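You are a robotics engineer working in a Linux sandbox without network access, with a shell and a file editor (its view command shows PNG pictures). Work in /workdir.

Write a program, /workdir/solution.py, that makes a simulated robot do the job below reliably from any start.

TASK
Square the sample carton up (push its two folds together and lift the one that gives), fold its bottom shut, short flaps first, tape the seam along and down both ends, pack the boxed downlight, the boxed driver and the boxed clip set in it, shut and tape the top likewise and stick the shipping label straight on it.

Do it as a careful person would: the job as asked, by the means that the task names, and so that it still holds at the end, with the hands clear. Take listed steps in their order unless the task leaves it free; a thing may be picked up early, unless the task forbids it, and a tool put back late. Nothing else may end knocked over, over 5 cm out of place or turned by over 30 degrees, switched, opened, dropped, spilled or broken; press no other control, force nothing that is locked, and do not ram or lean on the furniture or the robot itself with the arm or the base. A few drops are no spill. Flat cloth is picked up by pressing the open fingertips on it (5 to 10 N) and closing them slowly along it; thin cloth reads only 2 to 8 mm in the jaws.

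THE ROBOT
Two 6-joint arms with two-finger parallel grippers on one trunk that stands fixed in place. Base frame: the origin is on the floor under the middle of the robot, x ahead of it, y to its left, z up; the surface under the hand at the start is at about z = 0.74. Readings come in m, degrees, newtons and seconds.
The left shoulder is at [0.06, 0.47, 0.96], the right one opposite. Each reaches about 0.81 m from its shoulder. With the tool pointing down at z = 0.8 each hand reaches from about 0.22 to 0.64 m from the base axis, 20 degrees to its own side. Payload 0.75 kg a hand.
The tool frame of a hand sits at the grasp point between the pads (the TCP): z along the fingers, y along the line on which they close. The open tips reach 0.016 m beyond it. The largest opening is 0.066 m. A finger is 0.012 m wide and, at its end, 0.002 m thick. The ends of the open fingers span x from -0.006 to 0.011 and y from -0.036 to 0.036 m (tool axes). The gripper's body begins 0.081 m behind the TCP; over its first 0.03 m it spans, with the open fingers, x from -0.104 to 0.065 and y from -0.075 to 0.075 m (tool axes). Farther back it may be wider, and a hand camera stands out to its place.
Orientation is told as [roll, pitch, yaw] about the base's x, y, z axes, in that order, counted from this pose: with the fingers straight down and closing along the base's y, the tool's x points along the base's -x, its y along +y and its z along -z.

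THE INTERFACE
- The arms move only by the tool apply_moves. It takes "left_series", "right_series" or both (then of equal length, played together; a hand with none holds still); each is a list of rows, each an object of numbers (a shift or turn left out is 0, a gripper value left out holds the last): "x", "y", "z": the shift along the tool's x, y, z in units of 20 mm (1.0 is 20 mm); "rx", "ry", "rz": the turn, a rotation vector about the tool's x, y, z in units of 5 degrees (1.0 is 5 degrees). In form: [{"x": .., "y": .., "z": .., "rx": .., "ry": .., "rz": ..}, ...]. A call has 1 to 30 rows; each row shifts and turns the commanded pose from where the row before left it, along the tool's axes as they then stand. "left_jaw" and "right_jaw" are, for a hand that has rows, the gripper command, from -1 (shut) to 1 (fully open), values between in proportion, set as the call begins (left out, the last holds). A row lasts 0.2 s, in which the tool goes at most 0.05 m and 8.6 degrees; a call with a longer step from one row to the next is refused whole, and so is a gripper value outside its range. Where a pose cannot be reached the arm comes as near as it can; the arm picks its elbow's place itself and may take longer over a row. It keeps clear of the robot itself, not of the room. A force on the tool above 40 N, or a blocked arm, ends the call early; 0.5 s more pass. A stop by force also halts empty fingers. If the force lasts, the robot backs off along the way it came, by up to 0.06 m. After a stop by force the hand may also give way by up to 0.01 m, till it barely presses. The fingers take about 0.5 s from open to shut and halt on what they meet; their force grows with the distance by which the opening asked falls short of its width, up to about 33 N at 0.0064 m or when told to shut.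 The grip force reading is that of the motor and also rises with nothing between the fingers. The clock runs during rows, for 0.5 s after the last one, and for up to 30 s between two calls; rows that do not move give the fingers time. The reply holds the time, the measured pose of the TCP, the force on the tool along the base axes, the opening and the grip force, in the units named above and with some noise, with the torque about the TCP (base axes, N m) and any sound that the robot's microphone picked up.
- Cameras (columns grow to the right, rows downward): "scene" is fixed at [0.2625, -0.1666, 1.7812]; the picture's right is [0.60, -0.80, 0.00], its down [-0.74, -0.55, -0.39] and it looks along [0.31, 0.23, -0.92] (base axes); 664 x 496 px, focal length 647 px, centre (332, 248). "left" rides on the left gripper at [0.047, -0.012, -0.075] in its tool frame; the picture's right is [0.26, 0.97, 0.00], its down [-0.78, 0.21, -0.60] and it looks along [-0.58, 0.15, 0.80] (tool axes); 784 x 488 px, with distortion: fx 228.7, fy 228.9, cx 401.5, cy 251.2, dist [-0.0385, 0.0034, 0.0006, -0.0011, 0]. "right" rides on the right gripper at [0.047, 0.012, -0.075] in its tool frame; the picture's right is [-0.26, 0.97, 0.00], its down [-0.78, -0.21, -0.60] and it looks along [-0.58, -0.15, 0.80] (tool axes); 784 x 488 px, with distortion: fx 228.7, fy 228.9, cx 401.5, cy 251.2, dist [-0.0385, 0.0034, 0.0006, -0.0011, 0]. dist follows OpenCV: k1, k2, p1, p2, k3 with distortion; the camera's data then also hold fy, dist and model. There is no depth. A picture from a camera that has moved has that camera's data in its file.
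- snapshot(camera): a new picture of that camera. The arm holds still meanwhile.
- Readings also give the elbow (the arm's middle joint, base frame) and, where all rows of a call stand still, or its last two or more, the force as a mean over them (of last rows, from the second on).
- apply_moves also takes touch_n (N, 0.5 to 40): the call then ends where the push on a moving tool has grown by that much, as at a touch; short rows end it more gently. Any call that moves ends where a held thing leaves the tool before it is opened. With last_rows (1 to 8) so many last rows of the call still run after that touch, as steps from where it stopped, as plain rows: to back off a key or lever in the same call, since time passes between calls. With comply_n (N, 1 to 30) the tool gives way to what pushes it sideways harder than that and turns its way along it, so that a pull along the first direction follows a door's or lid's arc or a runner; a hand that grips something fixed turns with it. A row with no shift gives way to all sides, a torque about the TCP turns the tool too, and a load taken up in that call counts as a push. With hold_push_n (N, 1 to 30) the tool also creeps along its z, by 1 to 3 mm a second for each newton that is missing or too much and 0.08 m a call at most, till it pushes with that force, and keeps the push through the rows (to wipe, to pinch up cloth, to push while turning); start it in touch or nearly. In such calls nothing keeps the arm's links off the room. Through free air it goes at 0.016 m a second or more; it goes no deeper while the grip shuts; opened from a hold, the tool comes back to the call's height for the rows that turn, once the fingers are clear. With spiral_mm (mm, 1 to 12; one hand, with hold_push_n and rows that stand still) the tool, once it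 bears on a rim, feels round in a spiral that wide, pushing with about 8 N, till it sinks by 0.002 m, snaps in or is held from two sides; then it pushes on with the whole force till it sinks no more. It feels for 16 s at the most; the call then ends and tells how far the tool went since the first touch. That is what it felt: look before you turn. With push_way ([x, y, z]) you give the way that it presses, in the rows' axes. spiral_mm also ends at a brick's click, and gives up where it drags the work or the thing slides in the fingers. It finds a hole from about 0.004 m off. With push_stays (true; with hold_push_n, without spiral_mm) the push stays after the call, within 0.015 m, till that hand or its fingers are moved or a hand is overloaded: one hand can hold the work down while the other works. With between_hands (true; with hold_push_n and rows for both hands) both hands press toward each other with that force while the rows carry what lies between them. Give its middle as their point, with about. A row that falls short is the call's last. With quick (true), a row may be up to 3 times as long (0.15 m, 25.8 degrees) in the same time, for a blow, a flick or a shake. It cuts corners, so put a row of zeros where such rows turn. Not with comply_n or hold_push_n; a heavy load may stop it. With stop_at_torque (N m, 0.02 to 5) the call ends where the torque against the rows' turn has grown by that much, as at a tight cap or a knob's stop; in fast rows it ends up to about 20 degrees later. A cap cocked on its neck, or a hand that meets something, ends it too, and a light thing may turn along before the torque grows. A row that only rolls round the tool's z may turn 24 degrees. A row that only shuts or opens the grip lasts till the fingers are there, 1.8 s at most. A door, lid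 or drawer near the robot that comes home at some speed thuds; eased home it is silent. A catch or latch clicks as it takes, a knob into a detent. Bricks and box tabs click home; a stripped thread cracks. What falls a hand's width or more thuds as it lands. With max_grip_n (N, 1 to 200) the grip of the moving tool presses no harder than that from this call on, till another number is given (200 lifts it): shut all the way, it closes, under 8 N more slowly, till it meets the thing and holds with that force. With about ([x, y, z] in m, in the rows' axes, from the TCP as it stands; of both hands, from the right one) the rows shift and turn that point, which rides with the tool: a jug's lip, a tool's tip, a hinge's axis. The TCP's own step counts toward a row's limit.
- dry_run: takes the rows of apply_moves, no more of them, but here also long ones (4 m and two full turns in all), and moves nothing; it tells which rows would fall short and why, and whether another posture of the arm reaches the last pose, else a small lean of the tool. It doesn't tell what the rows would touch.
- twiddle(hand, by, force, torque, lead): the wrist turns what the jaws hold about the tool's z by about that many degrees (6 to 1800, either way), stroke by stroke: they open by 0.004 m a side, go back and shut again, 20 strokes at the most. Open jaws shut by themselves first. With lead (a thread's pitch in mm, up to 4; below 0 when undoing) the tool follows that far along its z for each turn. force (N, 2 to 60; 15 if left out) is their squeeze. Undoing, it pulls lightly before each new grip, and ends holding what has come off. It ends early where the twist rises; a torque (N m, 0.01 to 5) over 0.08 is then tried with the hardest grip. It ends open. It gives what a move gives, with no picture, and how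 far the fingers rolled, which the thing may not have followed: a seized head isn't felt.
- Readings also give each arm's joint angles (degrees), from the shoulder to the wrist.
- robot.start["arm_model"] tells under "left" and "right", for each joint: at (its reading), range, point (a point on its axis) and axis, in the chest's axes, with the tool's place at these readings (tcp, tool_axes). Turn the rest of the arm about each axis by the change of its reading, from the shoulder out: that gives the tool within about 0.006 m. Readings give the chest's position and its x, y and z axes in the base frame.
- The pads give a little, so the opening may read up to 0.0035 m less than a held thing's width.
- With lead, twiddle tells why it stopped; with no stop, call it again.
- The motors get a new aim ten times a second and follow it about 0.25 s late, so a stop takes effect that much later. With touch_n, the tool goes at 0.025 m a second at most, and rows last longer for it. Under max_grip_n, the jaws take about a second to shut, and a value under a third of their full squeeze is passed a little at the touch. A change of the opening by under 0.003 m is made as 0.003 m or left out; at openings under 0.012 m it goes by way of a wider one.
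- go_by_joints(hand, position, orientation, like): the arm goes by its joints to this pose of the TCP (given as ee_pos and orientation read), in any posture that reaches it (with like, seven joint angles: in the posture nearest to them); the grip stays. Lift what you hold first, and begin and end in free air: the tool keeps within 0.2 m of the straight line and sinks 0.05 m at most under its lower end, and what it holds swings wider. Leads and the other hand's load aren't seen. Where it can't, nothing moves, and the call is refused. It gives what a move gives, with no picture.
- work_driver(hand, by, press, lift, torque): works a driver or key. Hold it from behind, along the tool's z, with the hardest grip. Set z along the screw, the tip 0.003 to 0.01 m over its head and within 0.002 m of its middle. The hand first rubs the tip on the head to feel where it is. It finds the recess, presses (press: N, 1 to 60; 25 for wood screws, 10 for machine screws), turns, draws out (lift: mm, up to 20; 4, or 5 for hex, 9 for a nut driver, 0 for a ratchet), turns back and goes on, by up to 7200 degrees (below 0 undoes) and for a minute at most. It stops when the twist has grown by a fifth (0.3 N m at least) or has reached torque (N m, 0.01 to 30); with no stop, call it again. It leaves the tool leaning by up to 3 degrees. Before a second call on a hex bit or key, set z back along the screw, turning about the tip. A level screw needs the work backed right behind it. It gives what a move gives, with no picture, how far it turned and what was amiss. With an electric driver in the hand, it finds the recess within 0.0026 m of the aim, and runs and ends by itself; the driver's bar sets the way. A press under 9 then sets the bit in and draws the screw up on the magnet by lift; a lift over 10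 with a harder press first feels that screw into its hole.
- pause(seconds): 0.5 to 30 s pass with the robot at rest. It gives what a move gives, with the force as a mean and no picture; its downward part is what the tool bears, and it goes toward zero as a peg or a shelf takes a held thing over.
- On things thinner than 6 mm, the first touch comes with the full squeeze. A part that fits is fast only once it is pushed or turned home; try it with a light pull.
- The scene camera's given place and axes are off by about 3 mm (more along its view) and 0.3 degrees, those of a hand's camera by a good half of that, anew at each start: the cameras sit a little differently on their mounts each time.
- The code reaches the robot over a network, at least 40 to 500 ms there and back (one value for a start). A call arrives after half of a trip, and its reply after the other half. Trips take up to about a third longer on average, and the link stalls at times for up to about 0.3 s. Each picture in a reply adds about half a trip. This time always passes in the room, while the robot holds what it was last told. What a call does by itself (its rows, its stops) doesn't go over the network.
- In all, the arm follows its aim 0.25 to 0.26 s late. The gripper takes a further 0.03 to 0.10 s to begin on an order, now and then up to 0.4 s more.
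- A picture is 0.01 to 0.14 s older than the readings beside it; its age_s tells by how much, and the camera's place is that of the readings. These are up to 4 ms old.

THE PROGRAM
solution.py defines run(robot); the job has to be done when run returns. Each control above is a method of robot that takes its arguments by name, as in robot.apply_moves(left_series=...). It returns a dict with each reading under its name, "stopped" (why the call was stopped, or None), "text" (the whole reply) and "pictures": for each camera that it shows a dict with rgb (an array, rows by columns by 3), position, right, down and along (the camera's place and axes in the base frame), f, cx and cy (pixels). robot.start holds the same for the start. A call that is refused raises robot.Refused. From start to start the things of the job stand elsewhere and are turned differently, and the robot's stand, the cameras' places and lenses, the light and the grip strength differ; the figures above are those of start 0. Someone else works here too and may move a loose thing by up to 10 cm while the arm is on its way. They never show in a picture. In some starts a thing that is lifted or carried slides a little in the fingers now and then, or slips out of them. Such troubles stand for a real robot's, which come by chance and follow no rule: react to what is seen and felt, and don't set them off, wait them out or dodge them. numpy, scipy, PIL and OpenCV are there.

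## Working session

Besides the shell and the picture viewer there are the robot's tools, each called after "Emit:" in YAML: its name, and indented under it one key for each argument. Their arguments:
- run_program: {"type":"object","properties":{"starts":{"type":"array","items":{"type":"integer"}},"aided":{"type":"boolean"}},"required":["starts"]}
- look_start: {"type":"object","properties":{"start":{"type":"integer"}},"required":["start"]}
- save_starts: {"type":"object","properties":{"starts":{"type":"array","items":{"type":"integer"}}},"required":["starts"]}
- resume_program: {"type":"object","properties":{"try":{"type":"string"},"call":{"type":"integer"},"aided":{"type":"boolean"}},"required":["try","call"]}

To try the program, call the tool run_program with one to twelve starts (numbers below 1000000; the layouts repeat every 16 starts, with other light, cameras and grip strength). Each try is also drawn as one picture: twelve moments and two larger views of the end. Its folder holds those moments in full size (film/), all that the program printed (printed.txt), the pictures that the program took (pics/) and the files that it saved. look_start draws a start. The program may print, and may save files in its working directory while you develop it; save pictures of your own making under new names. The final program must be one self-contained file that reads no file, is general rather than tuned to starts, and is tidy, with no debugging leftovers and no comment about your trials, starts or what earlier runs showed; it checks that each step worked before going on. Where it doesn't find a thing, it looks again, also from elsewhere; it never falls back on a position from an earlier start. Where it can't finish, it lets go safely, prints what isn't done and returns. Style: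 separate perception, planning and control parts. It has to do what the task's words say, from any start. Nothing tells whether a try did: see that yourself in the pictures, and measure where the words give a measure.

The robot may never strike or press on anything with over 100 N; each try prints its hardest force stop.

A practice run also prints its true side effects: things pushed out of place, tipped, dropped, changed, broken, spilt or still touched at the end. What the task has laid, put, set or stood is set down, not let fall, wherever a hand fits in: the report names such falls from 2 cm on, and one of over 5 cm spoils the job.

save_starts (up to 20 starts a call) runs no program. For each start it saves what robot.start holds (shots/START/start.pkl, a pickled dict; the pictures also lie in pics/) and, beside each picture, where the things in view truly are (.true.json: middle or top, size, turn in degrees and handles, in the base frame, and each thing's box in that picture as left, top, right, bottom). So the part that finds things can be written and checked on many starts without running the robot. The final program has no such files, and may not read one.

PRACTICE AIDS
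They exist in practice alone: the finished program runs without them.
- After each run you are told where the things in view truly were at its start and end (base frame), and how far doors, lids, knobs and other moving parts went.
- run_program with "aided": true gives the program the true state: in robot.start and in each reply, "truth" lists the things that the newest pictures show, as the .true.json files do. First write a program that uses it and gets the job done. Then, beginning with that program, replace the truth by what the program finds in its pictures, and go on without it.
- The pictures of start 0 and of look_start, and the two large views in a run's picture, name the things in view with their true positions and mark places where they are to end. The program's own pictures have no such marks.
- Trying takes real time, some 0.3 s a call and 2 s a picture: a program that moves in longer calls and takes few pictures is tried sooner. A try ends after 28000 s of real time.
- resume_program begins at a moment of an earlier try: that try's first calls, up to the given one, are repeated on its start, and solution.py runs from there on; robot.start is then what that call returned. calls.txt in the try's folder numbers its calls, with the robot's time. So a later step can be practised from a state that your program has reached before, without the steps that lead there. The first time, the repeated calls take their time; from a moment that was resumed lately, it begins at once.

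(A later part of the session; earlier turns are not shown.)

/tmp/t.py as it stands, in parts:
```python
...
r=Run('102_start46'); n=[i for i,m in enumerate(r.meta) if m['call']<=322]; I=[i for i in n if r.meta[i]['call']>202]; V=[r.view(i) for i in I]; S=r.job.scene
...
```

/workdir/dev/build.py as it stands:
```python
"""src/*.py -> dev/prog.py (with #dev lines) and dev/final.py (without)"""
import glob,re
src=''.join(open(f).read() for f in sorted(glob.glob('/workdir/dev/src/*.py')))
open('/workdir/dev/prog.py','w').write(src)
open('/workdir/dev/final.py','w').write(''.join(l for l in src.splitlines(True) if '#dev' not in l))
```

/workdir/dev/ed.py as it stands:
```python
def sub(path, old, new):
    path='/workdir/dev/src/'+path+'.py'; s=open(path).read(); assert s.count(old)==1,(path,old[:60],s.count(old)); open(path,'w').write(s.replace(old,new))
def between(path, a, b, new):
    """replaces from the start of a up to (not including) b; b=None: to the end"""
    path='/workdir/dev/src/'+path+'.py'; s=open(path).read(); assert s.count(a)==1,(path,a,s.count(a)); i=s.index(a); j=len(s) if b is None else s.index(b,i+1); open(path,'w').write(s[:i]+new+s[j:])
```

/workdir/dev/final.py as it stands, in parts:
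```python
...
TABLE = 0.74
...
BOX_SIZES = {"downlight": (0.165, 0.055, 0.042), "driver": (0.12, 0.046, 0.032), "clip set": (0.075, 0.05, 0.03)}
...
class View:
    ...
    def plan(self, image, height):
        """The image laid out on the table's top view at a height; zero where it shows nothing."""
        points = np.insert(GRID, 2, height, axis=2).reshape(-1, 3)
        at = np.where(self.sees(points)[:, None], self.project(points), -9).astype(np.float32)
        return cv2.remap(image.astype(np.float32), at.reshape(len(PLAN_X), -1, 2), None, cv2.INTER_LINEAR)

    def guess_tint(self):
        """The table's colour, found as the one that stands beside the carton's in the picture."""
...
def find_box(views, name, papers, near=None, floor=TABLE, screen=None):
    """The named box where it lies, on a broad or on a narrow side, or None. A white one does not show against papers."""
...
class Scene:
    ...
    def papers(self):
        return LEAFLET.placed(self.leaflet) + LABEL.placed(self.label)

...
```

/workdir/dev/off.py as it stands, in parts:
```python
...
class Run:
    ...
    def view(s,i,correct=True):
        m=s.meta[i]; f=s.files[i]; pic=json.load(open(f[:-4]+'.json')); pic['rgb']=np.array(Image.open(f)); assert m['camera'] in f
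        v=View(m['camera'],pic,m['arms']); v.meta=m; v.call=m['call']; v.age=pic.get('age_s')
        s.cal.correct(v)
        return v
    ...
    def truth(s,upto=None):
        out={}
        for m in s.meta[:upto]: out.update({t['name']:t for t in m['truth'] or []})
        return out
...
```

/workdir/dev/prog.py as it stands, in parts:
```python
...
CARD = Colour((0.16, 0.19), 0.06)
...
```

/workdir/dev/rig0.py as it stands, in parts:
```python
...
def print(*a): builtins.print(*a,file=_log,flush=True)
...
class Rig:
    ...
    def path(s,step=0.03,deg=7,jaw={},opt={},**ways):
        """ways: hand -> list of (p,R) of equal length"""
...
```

View /workdir/pics/m.png

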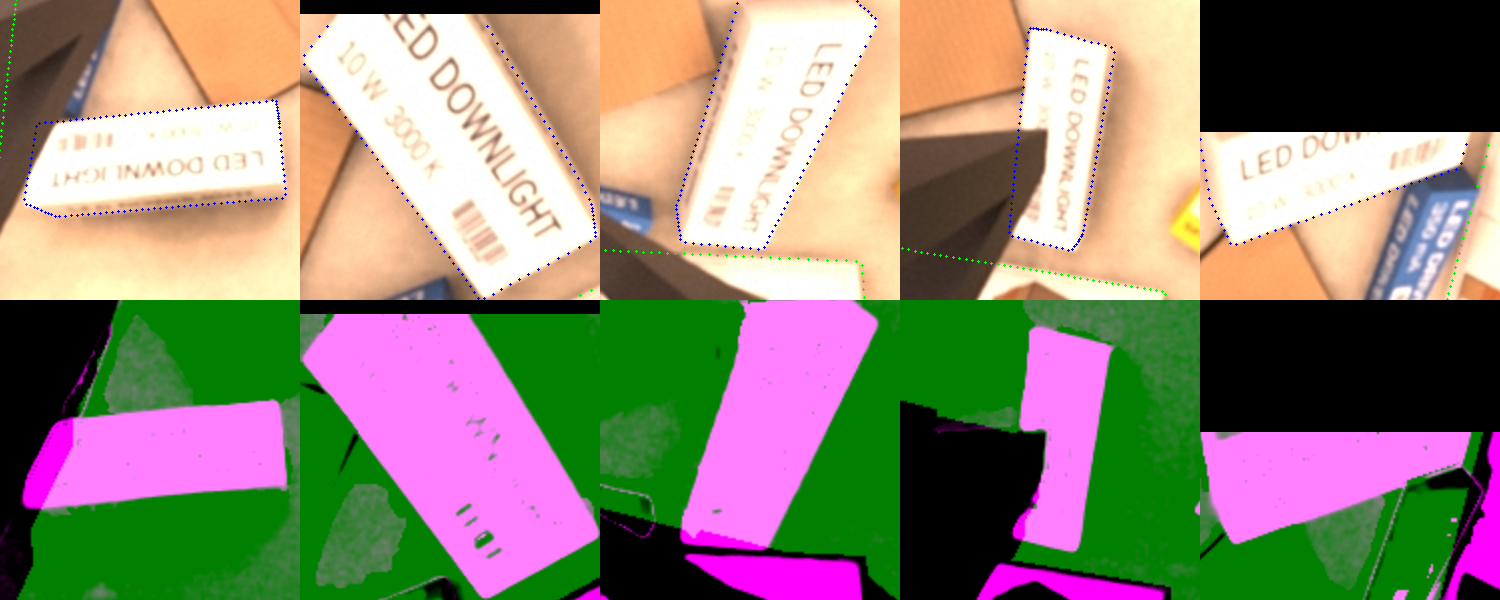

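```bash
cd /workdir; cat > /tmp/t2.py <<'E'
from off import *
np.set_printoptions(precision=3)
for d in sorted(glob.glob('/workdir/runs/102_*')+glob.glob('/workdir/runs/099_*')):
    try: r=Run(d)
    except Exception as e: continue
    out=[]
    for cam in ('left','right','scene'):
        I=[i for i,m in enumerate(r.meta) if m['camera']==cam][:5]
        V=[r.view(i) for i in I]
        t2=[];tb=[];fr=[]
        for v in V:
            card=(np.abs(v.chroma-v.tint-CARD.chroma)<0.1).all(2)&(v.light>70)
            fr.append(v.burnt[card].mean())
            t2.append(np.median(v.chroma[card&~v.burnt],0)-CARD.chroma)
            tab=(np.abs(v.chroma-v.tint)<0.08).all(2)&(v.light>75)&~v.burnt
            tb.append(np.median(v.chroma[tab],0))
        out.append('%s %s lv%d b%.2f card%s tab%s'%(cam[0],r.cal.tints[cam],np.median([v.level for v in V]),np.mean(fr),(np.median(t2,0)-r.cal.tints[cam]).round(2),(np.median(tb,0)-r.cal.tints[cam]).round(2)))
    print(os.path.basename(d)[4:],*out,flush=True)
E
./py /tmp/t2.py 2>&1 | sed 's/  */ /g;s/0\././g'
```

```text
start1 l [.069 .16 ] lv180 b.00 card[-. -.] tab[ . -.01] r [.04 .118] lv178 b.00 card[-. -.] tab[ . -.01] s [.076 .134] lv160 b.00 card[-. -.01] tab[-. -.]
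start14 l [.041 .121] lv162 b.00 card[-. -.] tab[ . -.01] r [.047 .119] lv175 b.00 card[-. -.] tab[ . -.01] s [.09 .141] lv169 b.00 card[-. -.] tab[-.01 -.02]
start15 l [.044 .129] lv181 b.00 card[-. -.] tab[-.01 -.01] r [.018 .114] lv161 b.00 card[ . -.] tab[-. -.01] s [.117 .168] lv148 b.00 card[-. -.] tab[-.01 -. ]
start17 l [.056 .129] lv187 b.00 card[ . -.] tab[ .01 -.01] r [.071 .156] lv178 b.00 card[ . -.] tab[ . -.02] s [.088 .157] lv161 b.00 card[-. -.] tab[-.01 -.04]
start21 l [.069 .16 ] lv169 b.00 card[-. .] tab[ .01 -.01] r [.05 .164] lv172 b.00 card[-. -.] tab[ .01 -.02] s [.085 .174] lv166 b.00 card[-. -.] tab[ . -.01]
start34 l [.053 .129] lv166 b.00 card[ . -.] tab[-. -.01] r [.085 .159] lv163 b.00 card[-. -.] tab[-.01 -.02] s [.095 .16 ] lv169 b.00 card[-. -.] tab[-.01 -. ]
start35 l [.039 .114] lv162 b.00 card[-. .] tab[-. -.01] r [.043 .109] lv149 b.00 card[-. -.] tab[-.01 -.01] s [.089 .148] lv159 b.00 card[-. -.] tab[-.01 -.01]
start38 l [.132 .188] lv165 b.00 card[. .] tab[-. -.01] r [.037 .122] lv158 b.00 card[. .] tab[-. -.01] s [.084 .154] lv162 b.00 card[-. -.] tab[-. -.01]
start4 l [.062 .128] lv175 b.00 card[-. -.] tab[-.01 -.01] r [.035 .109] lv173 b.00 card[-. -.] tab[-.01 -.01] s [.082 .146] lv174 b.00 card[-. -.] tab[-. -.01]
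start43 l [.058 .131] lv186 b.00 card[-. -.] tab[ . -.01] r [.064 .113] lv171 b.00 card[-. -.] tab[ . -.02] s [.06 .129] lv200 b.00 card[-. -.] tab[. .]
start44 l [.068 .123] lv170 b.00 card[-. -.] tab[-. -.01] r [.06 .14] lv175 b.00 card[-. -.] tab[-. -.01] s [.055 .119] lv159 b.00 card[-. -.] tab[-.01 -. ]
start7 l [.072 .14 ] lv162 b.00 card[-. -.] tab[-.01 -.01] r [.083 .144] lv170 b.00 card[-. -.] tab[-. -.01] s [.083 .123] lv160 b.00 card[-. -.] tab[-. -.]
start11 l [.098 .189] lv171 b.00 card[. .] tab[ . -.01] r [.042 .161] lv186 b.00 card[. .] tab[ . -.01] s [.004 .124] lv166 b.00 card[-. -.] tab[-. -.01]
start32 l [.069 .16 ] lv169 b.00 card[-. -.] tab[-.01 -.02] r [.053 .146] lv162 b.00 card[ . -.] tab[-. -.02] s [.061 .158] lv181 b.00 card[-. -.] tab[-. .]
start34 l [.053 .129] lv166 b.00 card[ . -.] tab[-. -.01] r [.085 .159] lv163 b.00 card[-. -.] tab[-.01 -.02] s [.095 .16 ] lv169 b.00 card[-. -.] tab[-.01 -. ]
start35 l [.039 .114] lv163 b.00 card[-. .] tab[-. -.01] r [.043 .109] lv149 b.00 card[-. -.] tab[-.01 -.01] s [.089 .148] lv159 b.00 card[-. -.] tab[-.01 -.01]
start36 l [.051 .128] lv174 b.00 card[-. -.] tab[-. -.01] r [.055 .123] lv196 b.00 card[-. -.] tab[-.01 -.01] s [.073 .14 ] lv182 b.00 card[-. -.] tab[-. -.]
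start37 l [.103 .175] lv158 b.00 card[-. -.] tab[-. -.01] r [.104 .169] lv152 b.00 card[. .] tab[-. -.01] s [.094 .149] lv156 b.00 card[-. -.] tab[-.01 -.01]
start39 l [.077 .152] lv173 b.00 card[-. -.] tab[-. -.01] r [.098 .15 ] lv181 b.00 card[-. -.] tab[-. -.01] s [.045 .122] lv167 b.00 card[-. -.] tab[-.01 -.01]
start40 l [.043 .138] lv161 b.00 card[-. .] tab[-. -.01] r [.044 .118] lv159 b.00 card[-. -.] tab[-. -.01] s [.075 .123] lv191 b.00 card[-. -.] tab[ . -.]
start41 l [.051 .141] lv150 b.00 card[-. -.] tab[-.01 -.01] r [.097 .164] lv162 b.00 card[-. .] tab[-.01 -.01] s [.1 .158] lv155 b.00 card[-. -.] tab[-.01 -.01]
start45 l [.059 .152] lv195 b.00 card[-. -.] tab[-. -.01] r [.08 .168] lv164 b.00 card[. .] tab[-.01 -.02] s [.096 .174] lv176 b.00 card[-. -.] tab[-.01 -.01]
start46 l [.18 .26] lv215 b.80 card[ .07 -.02] tab[ .06 -.04] r [.049 .13 ] lv186 b.00 card[-. -.] tab[ . -.01] s [.104 .165] lv152 b.00 card[-. -.] tab[-.01 -.02]
start47 l [.082 .154] lv151 b.00 card[-. -.] tab[-. -.01] r [.094 .162] lv183 b.00 card[ . -.] tab[-. -.01] s [.064 .141] lv150 b.00 card[-. -.] tab[-.01 -.01]
```

```bash
cd /workdir; cat > /tmp/e.py <<'E'
from ed import *
between('30_perception','    def guess_tint(self):','    def set_tint','''    def guess_tint(self):
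        """The table's colour, found as the one that stands beside the carton's in the picture."""
        lit = self.plan(self.light, TABLE) > 70
        chroma, burnt = self.plan(self.chroma, TABLE)[lit], self.plan(self.burnt, TABLE)[lit] > 0
        bins = np.arange(-0.205, 0.6, 0.01)
        counts = cv2.GaussianBlur(np.histogram2d(*chroma.T, bins=[bins, bins])[0], (0, 0), 1.5)
        da, db = (round(c / 0.01) for c in CARD.chroma)
        both = counts[:-da, :-db] * counts[da:, db:]
        tint = bins[list(np.unravel_index(both.argmax(), both.shape))] + 0.005
        card = (np.abs(chroma - tint - CARD.chroma) < 0.05).all(1)
        if card.sum() <= 300:
            return np.full(2, np.nan)
        tint = np.median(chroma[card], 0) - CARD.chroma
        table = (np.abs(chroma - tint) < [0.15, 0.05]).all(1) & ~burnt
        if burnt[card].mean() > 0.2 and table.sum() > 300:
            tint[0] = np.median(chroma[table, 0])
        return tint

''')
between('30_perception','    def bare_table(self):','        ca, cb = colour.chroma','''    def shades(self):
        """The two measures of colour, counted from the table's. Burnt-out red is made up as on table, card and tape."""
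        a, b = np.moveaxis(self.chroma - self.tint.astype(np.float32), 2, 0)
        return np.where(self.burnt & (b < 0.6), np.maximum(a, 0.8 * b), a), b

    def bare_table(self):
        a, b = self.shades()
        return (np.abs(a) < 0.045) & (np.abs(b) < 0.055) & (self.light > 75)

    def layer(self, colour):
        """For each pixel, how much it has of the colour, and how sure that is: the robot is dark."""
        a, b = self.shades()
''')
E
./py /tmp/e.py; python3 dev/build.py; sed -i 's/^print(S.front.*/r.cal.learn_tints(V); V=[r.view(i) for i in I]; np.set_printoptions(precision=3)/' /tmp/t.py; cat >> /tmp/t.py <<'E'
for n in BOX_SIZES: 
    b=find_box(V,n,S.papers()); print(n,b and b.frame.origin,prog.DEV.fit.share)
print(r.truth()['boxed downlight'])
E
./py /tmp/t.py | grep -v '|'
```

```text
[219, 234, 231, 294, 240, 225, 228]
[532.227 164.312  -4.186] 166 233 [  0.259   0.149 172.119]
[array([536., 164.,   0.]), array([484., 168., 171.]), array([588., 164.,   0.]), array([ 724., -256.,  153.]), array([568., 116.,  63.])]
{'left': array([0.275, 0.26 ]), 'scene': array([0.103, 0.165]), 'right': array([0.047, 0.13 ])}
downlight [0.532 0.164 0.761] 0.7124463519313304
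driver [0.608 0.049 0.756] 0.9629629629629629
clip set None 0.9629629629629629
{'name': 'boxed downlight', 'centre': [0.536, 0.162, 0.761], 'size': [0.165, 0.055, 0.042], 'yaw': -4.0, 'tilt': 0, 'foot_top_z': [0.74, 0.782]}
```

View /workdir/pics/m.png

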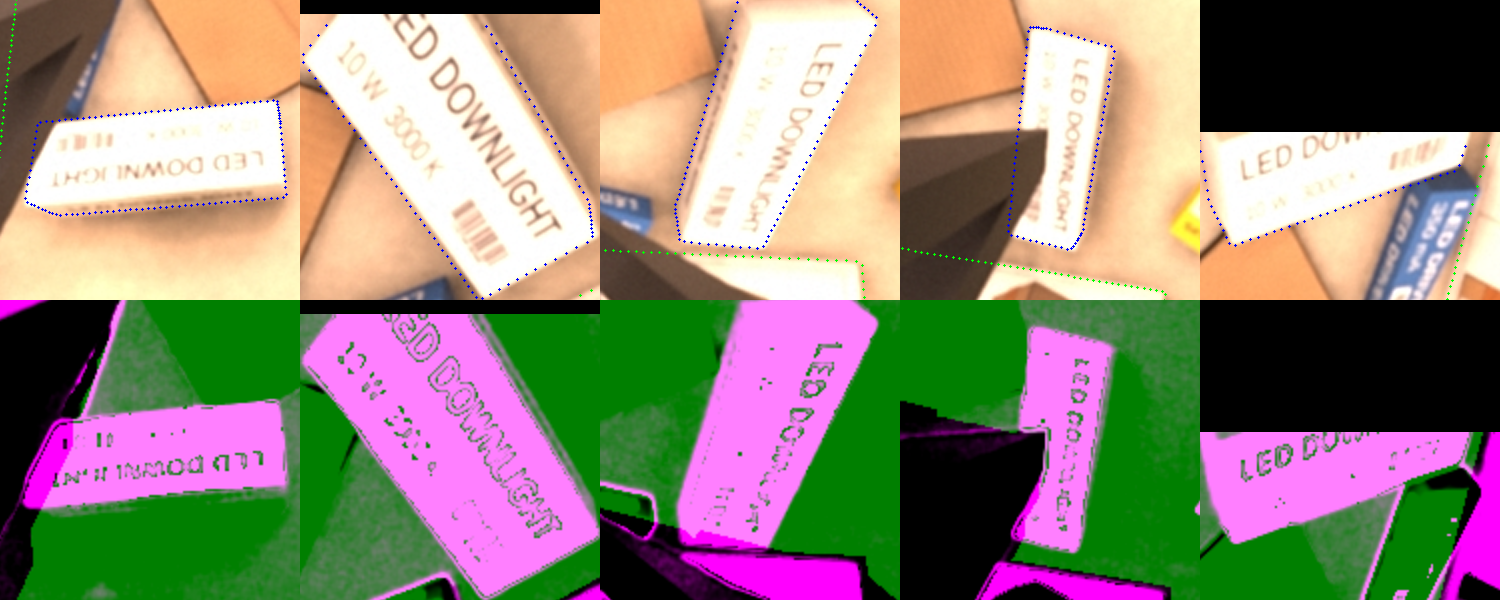

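```bash
cd /workdir; sed -n 1,470p dev/src/60_job.py
```

```text
# ======================================================================================
# The job
# ======================================================================================

def columns(pairs):
    """Pairs of frames as the paths of the two hands."""
    return dict(zip(HANDS, map(list, zip(*pairs))))


def placed(frame, pairs):
    return columns([(frame @ left, frame @ right) for left, right in pairs])


class Job:
    """The steps of the job, and what is known of the things. A step may be begun anew after a trouble."""

    def __init__(self, robot):
        self.rig = Rig(robot)
        self.left, self.right = self.rig.left, self.rig.right
        self.scene = self.work = self.carton = None
        self.expected = []
        self.box_grip = self.label_grip = None
        self.gun_start = self.gun_home = self.gun_lift = self.hold = None

    def steps(self):
        return [("finding the things", self.learn_arms),
                ("making room", self.make_room),
                ("squaring the carton up", self.square_up),
                ("standing it up", self.stand_up),
                ("folding the bottom's short flaps", self.fold_short_flaps),
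                ("shutting and taping the bottom", self.seal),
                ("turning the carton over", self.turn_over),
                *[("packing the " + name, partial(self.pack, name)) for name in BOX_SIZES],
                ("folding the top's short flaps", self.fold_short_flaps),
                ("shutting and taping the top", self.seal),
                ("laying the label on", self.lay_label),
                ("pressing the label on", self.press_label),
                ("putting the tape gun back", self.return_gun)]

    # ---- troubles

    def persist(self, step, hands=HANDS, tries=3):
        """Does a step. After a trouble it lets go with these hands, looks at the carton, and begins anew."""
        for tried in range(1, tries + 1):
            try:
                if tried > 1 and self.scene:
                    self.see_carton()
                return step()
            except Exception as trouble:
                DEV.trouble(self)  #dev
                print("Trouble:", trouble)
                for hand in hands[::-1]:
                    self.let_go(hand)
                if tried == tries:
                    raise

    def let_go(self, hand):
        """Puts back what a hand still holds, opens it, backs it off and parks it."""
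        rig, arm = self.rig, self.rig.arms[hand]
        with suppress(Trouble):
            if arm.load == "tape gun" and arm.opening > 0.012:
                self.put_gun_back()
            elif arm.load in BOX_SIZES and arm.opening > 0.02:
                spot = self.scene.boxes[arm.load]
                above = 0.2 * (not self.carton.lies and norm((arm.aim.origin - spot.frame.origin)[:2]) > 0.06)
                rig.move(**{hand: [arm.aim.shifted(Z * max(0.0, TABLE + 0.06 + above - arm.aim.origin[2]))]}, speed=0.08)
                self.set_down(hand, spot, above)
        arm.unload()
        if not arm.parked:
            with suppress(Trouble):
                rig.grip(hand, min(WIDEST, arm.opening + 0.015))
                rig.move(**{hand: [arm.aim.pushing().shifted(0.01 * Z - 0.04 * arm.aim.axes[:, 2])]}, speed=0.05)
            with suppress(Trouble):
                self.park(hand)

    # ---- getting about

    def park(self, *hands):
        """Takes the hands up and out to their own sides."""
        for arm in (self.rig.arms[hand] for hand in hands if not self.rig.arms[hand].parked):
            home = self.rig.calibration.true_tcp(arm.hand, PARKED) @ arm.tool
            raised = arm.aim.pushing().shifted(Z * max(0.0, 1.06 - arm.aim.origin[2]))
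            aside = raised.shifted((home.origin - raised.origin) * [0.5, 0.7, 0])
            paths = ([raised, home], [home]) if arm.planned[4] > 0 else ()
            for path in (*paths, [raised, aside], [aside], [raised]):
                if arm.can_hurry(path):
                    self.rig.move(**{arm.hand: path}, speed=FAST)
                    break
            self.rig.swing(arm.hand, PARKED)

    def approach(self, hand, path, opening=None):
        """Takes a hand to the first frame of a path, high in free air, in a posture that suits all of it."""
        arm, jaws = self.rig.arms[hand], None if opening is None else {hand: opening}
        top = max(arm.aim.origin[2], path[0].origin[2])
        way = [frame.pushing().shifted(Z * (top - frame.origin[2])) for frame in (arm.aim, path[0])]
        if not arm.can_hurry(way + path[:1], path):
            self.park(hand)
            way = [path[0]]
            if not arm.can_hurry(path[:1], path):
                self.rig.swing(hand, arm.posture_for(path))
        self.rig.move(**{hand: way + path[:1]}, speed=FAST, jaws=jaws)

    # ---- looking

    def tour(self, hand, poses):
        """The views of a parked hand from those of the poses that it reaches."""
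        views = []
        for pose in poses:
            if self.rig.arms[hand].can_hurry([pose]):
                self.rig.move(**{hand: [pose]}, speed=FAST, jaws={hand: WIDEST})
                views.append(self.rig.look(hand))
        self.park(hand)
        return views

    def search(self, what, find, near, views=None):
        """What find() makes of the views. Where that is nothing, the parked hands look again from elsewhere."""
        views = views or self.rig.look_around()
        found = find(views)
        for hand in sorted(HANDS, key=lambda hand: -SIDE[hand] * near[1]):
            if found is None and self.rig.arms[hand].parked:
                DEV.log("ELSEWHERE", what, hand, getattr(DEV, "fits", ""))  #dev
                views += self.tour(hand, lookouts(hand, near))
                found = find(views)
        if found is None:
            raise Trouble(f"the {what} is not to be seen")
        return found

    def see_flat_carton(self):
        find = partial(find_flat_carton, near=place_of(self.carton.frame), screen=self.scene.obstacles())
        place = self.search("flat carton", find, self.carton.frame.origin)
        self.carton = flat_carton(*place)
        DEV.carton(self, "flat")  #dev
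        return place

    def see_carton(self, views=None):
        """Looks whether the carton has become as expected or is as it was, and how it stands."""
        guesses = self.expected + [self.carton]
        DEV.guessed(self, guesses)  #dev
        find = partial(find_carton, guesses=guesses, screen=self.scene.obstacles())
        self.carton, self.expected = self.search("carton", find, guesses[0].frame.origin, views), []
        DEV.carton(self, "seen " + DEV.fits)  #dev

    def see_box(self, name, views=None):
        def find(views):
            return (find_box(views, name, papers, place_of(known.frame), known.floor, screen)
                    or find_box(views, name, papers, screen=screen))

        known, papers = self.scene.boxes[name], self.scene.papers()
        screen = self.scene.obstacles(but=name) + self.carton.solids()
        box = self.search(name, find, known.frame.origin, views)
        box.frame = box.frame.turned(turn(Z, 180 * (box.frame.axes[:, 0] @ known.frame.axes[:, 0] < 0)))
        self.scene.boxes[name] = box
        DEV.things("est %s %.0f" % ((box.frame.origin * 1000).round(), box.frame.yaw), name)  #dev
        return box

    def see_gun(self, views=None):
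        def find(views):
            return find_gun(views, place_of(self.scene.gun), screen) or find_gun(views, screen=screen)

        screen = self.scene.obstacles(but="gun") + self.carton.solids()
        self.scene.gun = self.search("tape gun", find, self.scene.gun.origin, views)
        DEV.things("est %s %.0f" % ((self.scene.gun.origin * 1000).round(), self.scene.gun.yaw), "gun")  #dev
        return self.scene.gun

    def see_hold(self, pry=0.0):
        """How the gun is held now; it is thought to be pried so much farther than it was."""
        views = self.rig.look("right"), self.rig.look("scene")
        if self.right.opening < 0.012:
            raise Trouble("the tape gun is not in the hand")
        return self.hold.followed(*views, self.right.tcp, pry)

    def see_held_gun(self, most_slip=0.03):
        """Looks how the gun hangs in the hand, and makes its roller the tool."""
        self.hold = self.see_hold()
        self.right.tool = gun_as_tool(self.hold.hang)
        if self.hold.slip[0] > most_slip:
            raise Trouble("the tape gun has slid in the fingers")

    def see_seam(self):
        """Sees to it that the flaps stay shut by themselves, and gives the parts of the seam that are bare."""
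        views = self.rig.look_around()
        self.see_carton(views)
        self.check_shut()
        for hand, end in (("right", FAR_END), ("left", NEAR_END)):
            views += self.tour(hand, plan_end_views(self.carton, end))
        return bare_parts(views, self.carton, self.scene.obstacles() + self.carton.solids())

    def see_label(self, near, views=None):
        find = partial(find_laid_label, near=near, screen=self.carton.solids())
        label = self.search("label", find, near.origin, views)
        DEV.things("est %s %.1f" % ((label.origin * 1000).round(), label.yaw), "shipping")  #dev
        return label

    def learn_arms(self):
        """Finds out where the hands truly are from many views of the flat carton, and finds the things."""
        rig = self.rig
        views = [rig.look("scene")]
        for hand in HANDS:
            rig.swing(hand, PARKED)
        views += rig.look_around()
        rig.calibration.learn_tints(views)
        place = guess_flat_carton([rig.calibration.correct(view) for view in views])
        for hand in HANDS:
            views += self.tour(hand, calibration_tour(hand, np.r_[place[:2], TABLE]))
        place, shares = calibrate(rig.calibration, views, place)
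        DEV.log("cal", place * [1000, 1000, 1], (np.array(shares) * 100).astype(int), *[rig.calibration.of_arm(h)[0] for h in HANDS])  #dev
        if sorted(shares)[3] < 0.55:
            raise Trouble("the views of the carton do not agree")
        self.carton = flat_carton(*place)
        DEV.carton(self, "flat")  #dev
        left, right = (np.array([0.45, y, TABLE]) for y in (0.25, -0.35))
        self.scene = Scene(*find_table(views), self.search("label", find_label, right, views),
                           self.search("tape gun", find_gun, right, views), {})
        for name in BOX_SIZES:
            self.scene.boxes[name] = self.search(name, partial(find_box, name=name, papers=self.scene.papers()), left, views)
        self.gun_start = self.scene.gun
        DEV.log("table", self.scene.front, self.scene.left, self.scene.leaflet.origin * 1000)  #dev

    # ---- making room

    def make_room(self):
        """Sets the boxes aside and slides the flat carton to where both arms can open it."""
        views = self.rig.look_around()
        for name in BOX_SIZES:
            self.see_box(name, views)
        self.work = choose_work_place(self.scene)
        start, goal = self.see_flat_carton(), choose_flat_place(self.scene, self.work)
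        zone = work_zone(self.scene, [start, (start + goal) / 2, goal])
        astray = [name for name, box in self.scene.boxes.items()
                  if zone.distance(box.solids().skin()).min() < 0 or not is_handy(self.scene, name, box)]
        while astray:
            moved = next((name for name in astray if self.set_aside(name, zone)), None)
            if moved:
                astray.remove(moved)
            elif not any(self.hand_over(name) or self.draw_in(name) for name in astray):
                raise Trouble(f"the {astray[0]} cannot be set aside")
        self.park("left")
        start = self.see_flat_carton()
        if norm((start - goal) / [0.012, 0.015, 5]) > 1:
            self.slide_flat_carton(start, goal)
            if norm((self.see_flat_carton() - goal) / [0.025, 0.03, 10]) > 1:
                raise Trouble("the flat carton has not slid to its place")

    def set_aside(self, name, zone):
        """Sets a box outside the zone with the left hand, if that can be done."""
        obstacles = self.scene.obstacles(but=name)
        if not self.carton.lies:
            obstacles = obstacles + self.carton.solids()
        plan = plan_transfer("left", self.scene.boxes[name], storage_places(self.scene, name, zone), obstacles)
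        if plan:
            self.transfer("left", name, *plan)
        return plan is not None

    def hand_over(self, name):
        """Has the right hand lay a box on the flat carton for the left one, if that can be done."""
        box, (x, y, _) = self.scene.boxes[name], self.carton.ground.at([-0.02, 0.0, 0.0])
        spots = [lying_box(box.size, x, y, box.frame.yaw + turned, TABLE + 0.011) for turned in (0, 30, -30, 60, -60)]
        plan = plan_transfer("right", box, spots, self.scene.obstacles(but=name)) if box.floor < TABLE + 0.005 else None
        if plan:
            self.park("left")
            self.transfer("right", name, *plan)
            self.park("right")
        return plan is not None

    def draw_in(self, name):
        """Draws a far box nearer with a fingertip on its top, if that can be done."""
        rig, box = self.rig, self.scene.boxes[name]
        plan = plan_drawing_in(box, self.scene.obstacles(but=name))
        if plan:
            tips, pull = plan
            self.approach("left", [hover_over(tips).pushing(), tips], WIDEST)
            if norm(self.see_box(name, rig.look_around("left")).frame.origin - box.frame.origin) > 0.01:
                raise Trouble(f"the {name} has been moved")
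            rig.move(left=[tips.shifted(0.008 * Z).pushing()], settle=True)
            tips = tips.shifted(-Z * rig.press(-Z, left=tips)["left"])
            rig.move(left=[tips.shifted(pull)], speed=0.03)
            DEV.hands(self, "drawn")  #dev
            rig.move(left=[hover_over(tips.shifted(pull)).pushing()])
            self.scene.boxes[name] = Box(box.frame.shifted(pull), box.size)
            if norm(self.see_box(name, rig.look_around("left")).frame.origin - box.frame.origin) < 0.01:
                raise Trouble(f"the {name} does not come nearer")
        return plan is not None

    def transfer(self, hand, name, grip, spot):
        self.pick_box(hand, name, grip)
        self.set_down(hand, spot)
        if norm(self.see_box(name, self.rig.look_around(hand)).frame.origin - spot.frame.origin) > 0.025:
            raise Trouble(f"the {name} does not lie where it was set")

    def pick_box(self, hand, name, grip):
        rig, arm, known = self.rig, self.rig.arms[hand], self.scene.boxes[name]
        self.approach(hand, [hover_over(known.frame @ grip), known.frame @ grip], WIDEST)
        box = self.see_box(name, rig.look_around(hand))
        if not is_near(known.frame, box.frame, 0.012, 10):
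            raise Trouble(f"the {name} has been moved")
        tips = box.frame @ grip
        rig.move(**{hand: [hover_over(tips), tips.shifted(-0.035 * tips.axes[:, 2])]}, settle=True)
        rig.move(**{hand: [tips]}, speed=0.06, settle=True)
        rig.grip(hand, 0.0)
        DEV.hands(self, "at " + name)  #dev
        arm.load, self.box_grip = name, aligned(grip)
        rig.move(**{hand: [hover_over(tips)]})
        DEV.hands(self, "has " + name)  #dev
        if abs(arm.opening - box.size[1]) > 0.006:
            raise Trouble(f"the {name} is not in the hand")

    def set_down(self, hand, spot, above=0.0):
        """Carries the box that a hand holds to a spot, and sets it down there."""
        rig, arm, tips = self.rig, self.rig.arms[hand], spot.frame @ self.box_grip
        way = carrying(hand, arm.aim, hover_over(tips).shifted(above * Z), spot.size, self.box_grip)
        rig.move(**{hand: way + [tips.shifted(0.015 * Z)]}, settle=True)
        rig.move(**{hand: [tips.shifted(0.001 * Z)]}, speed=0.04)
        rig.grip(hand, WIDEST)
        self.scene.boxes[arm.load] = spot
        arm.unload()
        rig.move(**{hand: [hover_over(tips)]})

    def slide_flat_carton(self, start, goal):
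        """Presses on the flat carton near its folds and slides it."""
        course = [pressing_flat(place, 0, 8) for place in [start] + plan_flat_slide(self.scene, start, goal)]
        above = [pressing_flat(start, 0.08, 0), pressing_flat(start, 0.01, 0)]
        for hand, path in columns(above + course).items():
            self.approach(hand, path, 0.0)
        self.rig.move(**columns(above[1:]), settle=True)
        lower = self.rig.press(-Z, **dict(zip(HANDS, course[0])))
        self.rig.move(**{hand: [tips.shifted(-lower[hand] * Z) for tips in path]
                         for hand, path in columns(course[1:]).items()}, speed=0.04)
        DEV.hands(self, "slid %s" % lower)  #dev
        self.rig.move(**columns([pressing_flat(goal, 0.005, 0), pressing_flat(goal, 0.08, 0)]), speed=0.06)
        self.carton = flat_carton(*goal)
        self.park(*HANDS)

    # ---- squaring the carton up and turning it

    def square_up(self):
        """Opens the flat carton, and bends it past square for a while so that it springs back to square."""
        for _ in range(4):
            if self.carton.corner > 82:
                return
            if self.carton.corner < 16:
                self.lift_fold()
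            else:
                self.overbend()
            self.park(*HANDS)
            self.see_carton()
        raise Trouble("the carton does not stay square")

    def expect_lying(self, ground, *corners):
        self.expected = [lying_carton(*ground.origin[:2], ground.yaw + 90, corner) for corner in corners]

    def lift_fold(self):
        """Pushes the two folds together, lifts the one that gives, and lets it down to where it then rests."""
        rig = self.rig
        near, lift, lower = (placed(self.carton.ground, part) for part in plan_opening())
        for hand in HANDS:
            self.approach(hand, near[hand] + lift[hand], 0.0)
        self.expect_lying(self.carton.ground, 30, 55)
        rig.move(**{hand: near[hand][1:2] for hand in HANDS}, settle=True)
        rig.move(**{hand: near[hand][2:] for hand in HANDS}, speed=0.04, settle=True)
        rig.move(**lift, speed=0.025)
        DEV.peek(self, "arc")  #dev
        rig.wait(15)
        rig.move(**lower, speed=0.06)

    def overbend(self):
        def slid(far):
            return self.carton.ground @ Frame(-far * Y)

        rig = self.rig
        slide = first_good(np.arange(0, 0.3, 0.02), lambda far: self.right.best_spare(
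            [slid(far - 0.015) @ tips for tips in plan_overbend()[0]]), 8.0)
        DEV.log("   slide", slide)  #dev
        near, lift = (placed(self.carton.ground, part) for part in plan_straddling(self.carton.corner, slide))
        for hand, opening in zip(HANDS, (0.0, STRADDLE - 0.004)):
            self.approach(hand, near[hand] + lift[hand], opening)
        self.expect_lying(slid(slide), 90, 65, 40)
        rig.move(**near, settle=True)
        rig.move(**lift, speed=0.035)
        DEV.peek(self, "square")  #dev
        ground = slid(slide - (self.left.pose.origin - self.left.aim.origin) @ self.carton.ground.axes[:, 1])
        ground = ground.shifted(-Z * (rig.press(-Z, right=ground @ astride_fold(88, 0, (3.5, -14)))["right"] + 0.001))
        rig.move(left=[ground @ at_fold(0.2, 0.04, -43), ground @ at_fold(0.3, 0.28, -30)])
        there, back = ([ground @ frame for frame in part] for part in plan_overbend())
        rig.move(right=there, speed=0.03, jaws={"right": STRADDLE})
        DEV.peek(self, "over")  #dev
        rig.wait(45)
        rig.move(right=back, speed=0.06, jaws={"right": STRADDLE + 0.004})

    def tumble(self, plan, goal):
        rig, paths = self.rig, {hand: plan.paths(hand) for hand in HANDS}
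        for hand, opening in zip(HANDS, (WIDEST, 0.0)):
            self.approach(hand, sum(paths[hand], []), opening)
        self.expected = [goal]
        for stage, speed in enumerate((0.15, 0.02, 0.06, 0.06)):
            rig.move(**{hand: paths[hand][stage] for hand in HANDS}, speed=speed, settle=stage == 0)
            DEV.peek(self, "tumble %d" % stage) if stage == 2 else None  #dev
        self.park(*HANDS)
        self.see_carton()

    def stand_up(self):
        """Stands the carton on its top flaps."""
        if self.carton.lies:
            self.tumble(plan_standing_up(self.carton, self.work), upright_carton(*self.work, 90))
        if self.carton.lies:
            raise Trouble("the carton has not stood up")

    def turn_over(self):
        goal = upright_carton(*choose_packing_place(self.scene), 180, closed_below=True)
        if not self.carton.closed_below:
            self.tumble(plan_flip(self.carton, goal), goal)
        if not self.carton.closed_below:
            raise Trouble("the carton has not turned over")

    def place_carton(self, place, yaw):
        """Pinches a long flap and draws the upright carton over the table, unless it already stands there."""
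        rig = self.rig
        for _ in range(3):
            start = self.carton.frame
            goal = standing(*place, start.origin[2], yaw)
            if is_near(start, goal, 0.02, 7):
                return
            path = first_good((plan_drag(start, goal, *pinch) for pinch in PINCHES), self.right.best_spare, 8.0)
            self.approach("right", path, 0.04)
            rig.move(right=path[1:2], speed=0.08, settle=True)
            self.expected = [replace(self.carton, frame=start.blend(goal, share)) for share in (1, 0.5)]
            rig.grip("right", 0.0)
            rig.move(right=path[1:-1], speed=0.04)
            rig.grip("right", 0.04)
            rig.move(right=path[-1:])
            self.park("right")
            self.see_carton()
        raise Trouble("the carton cannot be drawn to its place")

    # ---- the flaps

    def fold_short_flaps(self):
        """Folds the short flaps well past shut and keeps them so for a while, that they stay down."""
        rig, (most, rest) = self.rig, (126, 75) if self.carton.closed_below else (156, 99)
        if min(self.carton.upper[SHORT]) > 60:
            return
        self.place_carton(self.work, 90)
        near, fold, away = ({hand: [self.carton.frame @ tips for tips in plan_short_flap(hand, most)[k]]
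                             for hand in HANDS} for k in range(3))
        for hand in HANDS:
            self.approach(hand, near[hand] + fold[hand], 0.0)
        rig.move(**near, settle=True)
        self.expected = [self.carton.with_flaps(*short, 0, 0) for short in ((rest, rest), (rest, 20), (20, rest))]
        rig.move(**fold, speed=0.04)
        DEV.peek(self, "shorts")  #dev
        rig.wait(50)
        rig.move(**away, speed=0.08)
        self.park(*HANDS)
        self.see_carton()
        if min(self.carton.upper[SHORT]) < 60:
            raise Trouble("a short flap does not stay down")

    def bend_far_flap(self):
        """The left hand pinches its long flap and bends it so far that it stays half folded.

        Short flaps that stand up would bar it, so the right hand holds those down till it is over them.
        """
        rig, frame, barred = self.rig, self.carton.frame, min(self.carton.upper[SHORT]) < 93
        wedge = [frame @ wedging(z) for z in (0.12, 0.04, -0.032)]
        near = [frame @ pinching_far_flap(0, 0.07).shifted(up * Z) for up in (0.04, 0.0)]
        bend = [frame @ pinching_far_flap(angle) for angle in (0, 10, 20, 30, 42, 53, 64, 75)]
        self.approach("left", near + bend, 0.04)
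        rig.move(left=near[1:], settle=True)
        if barred:
```

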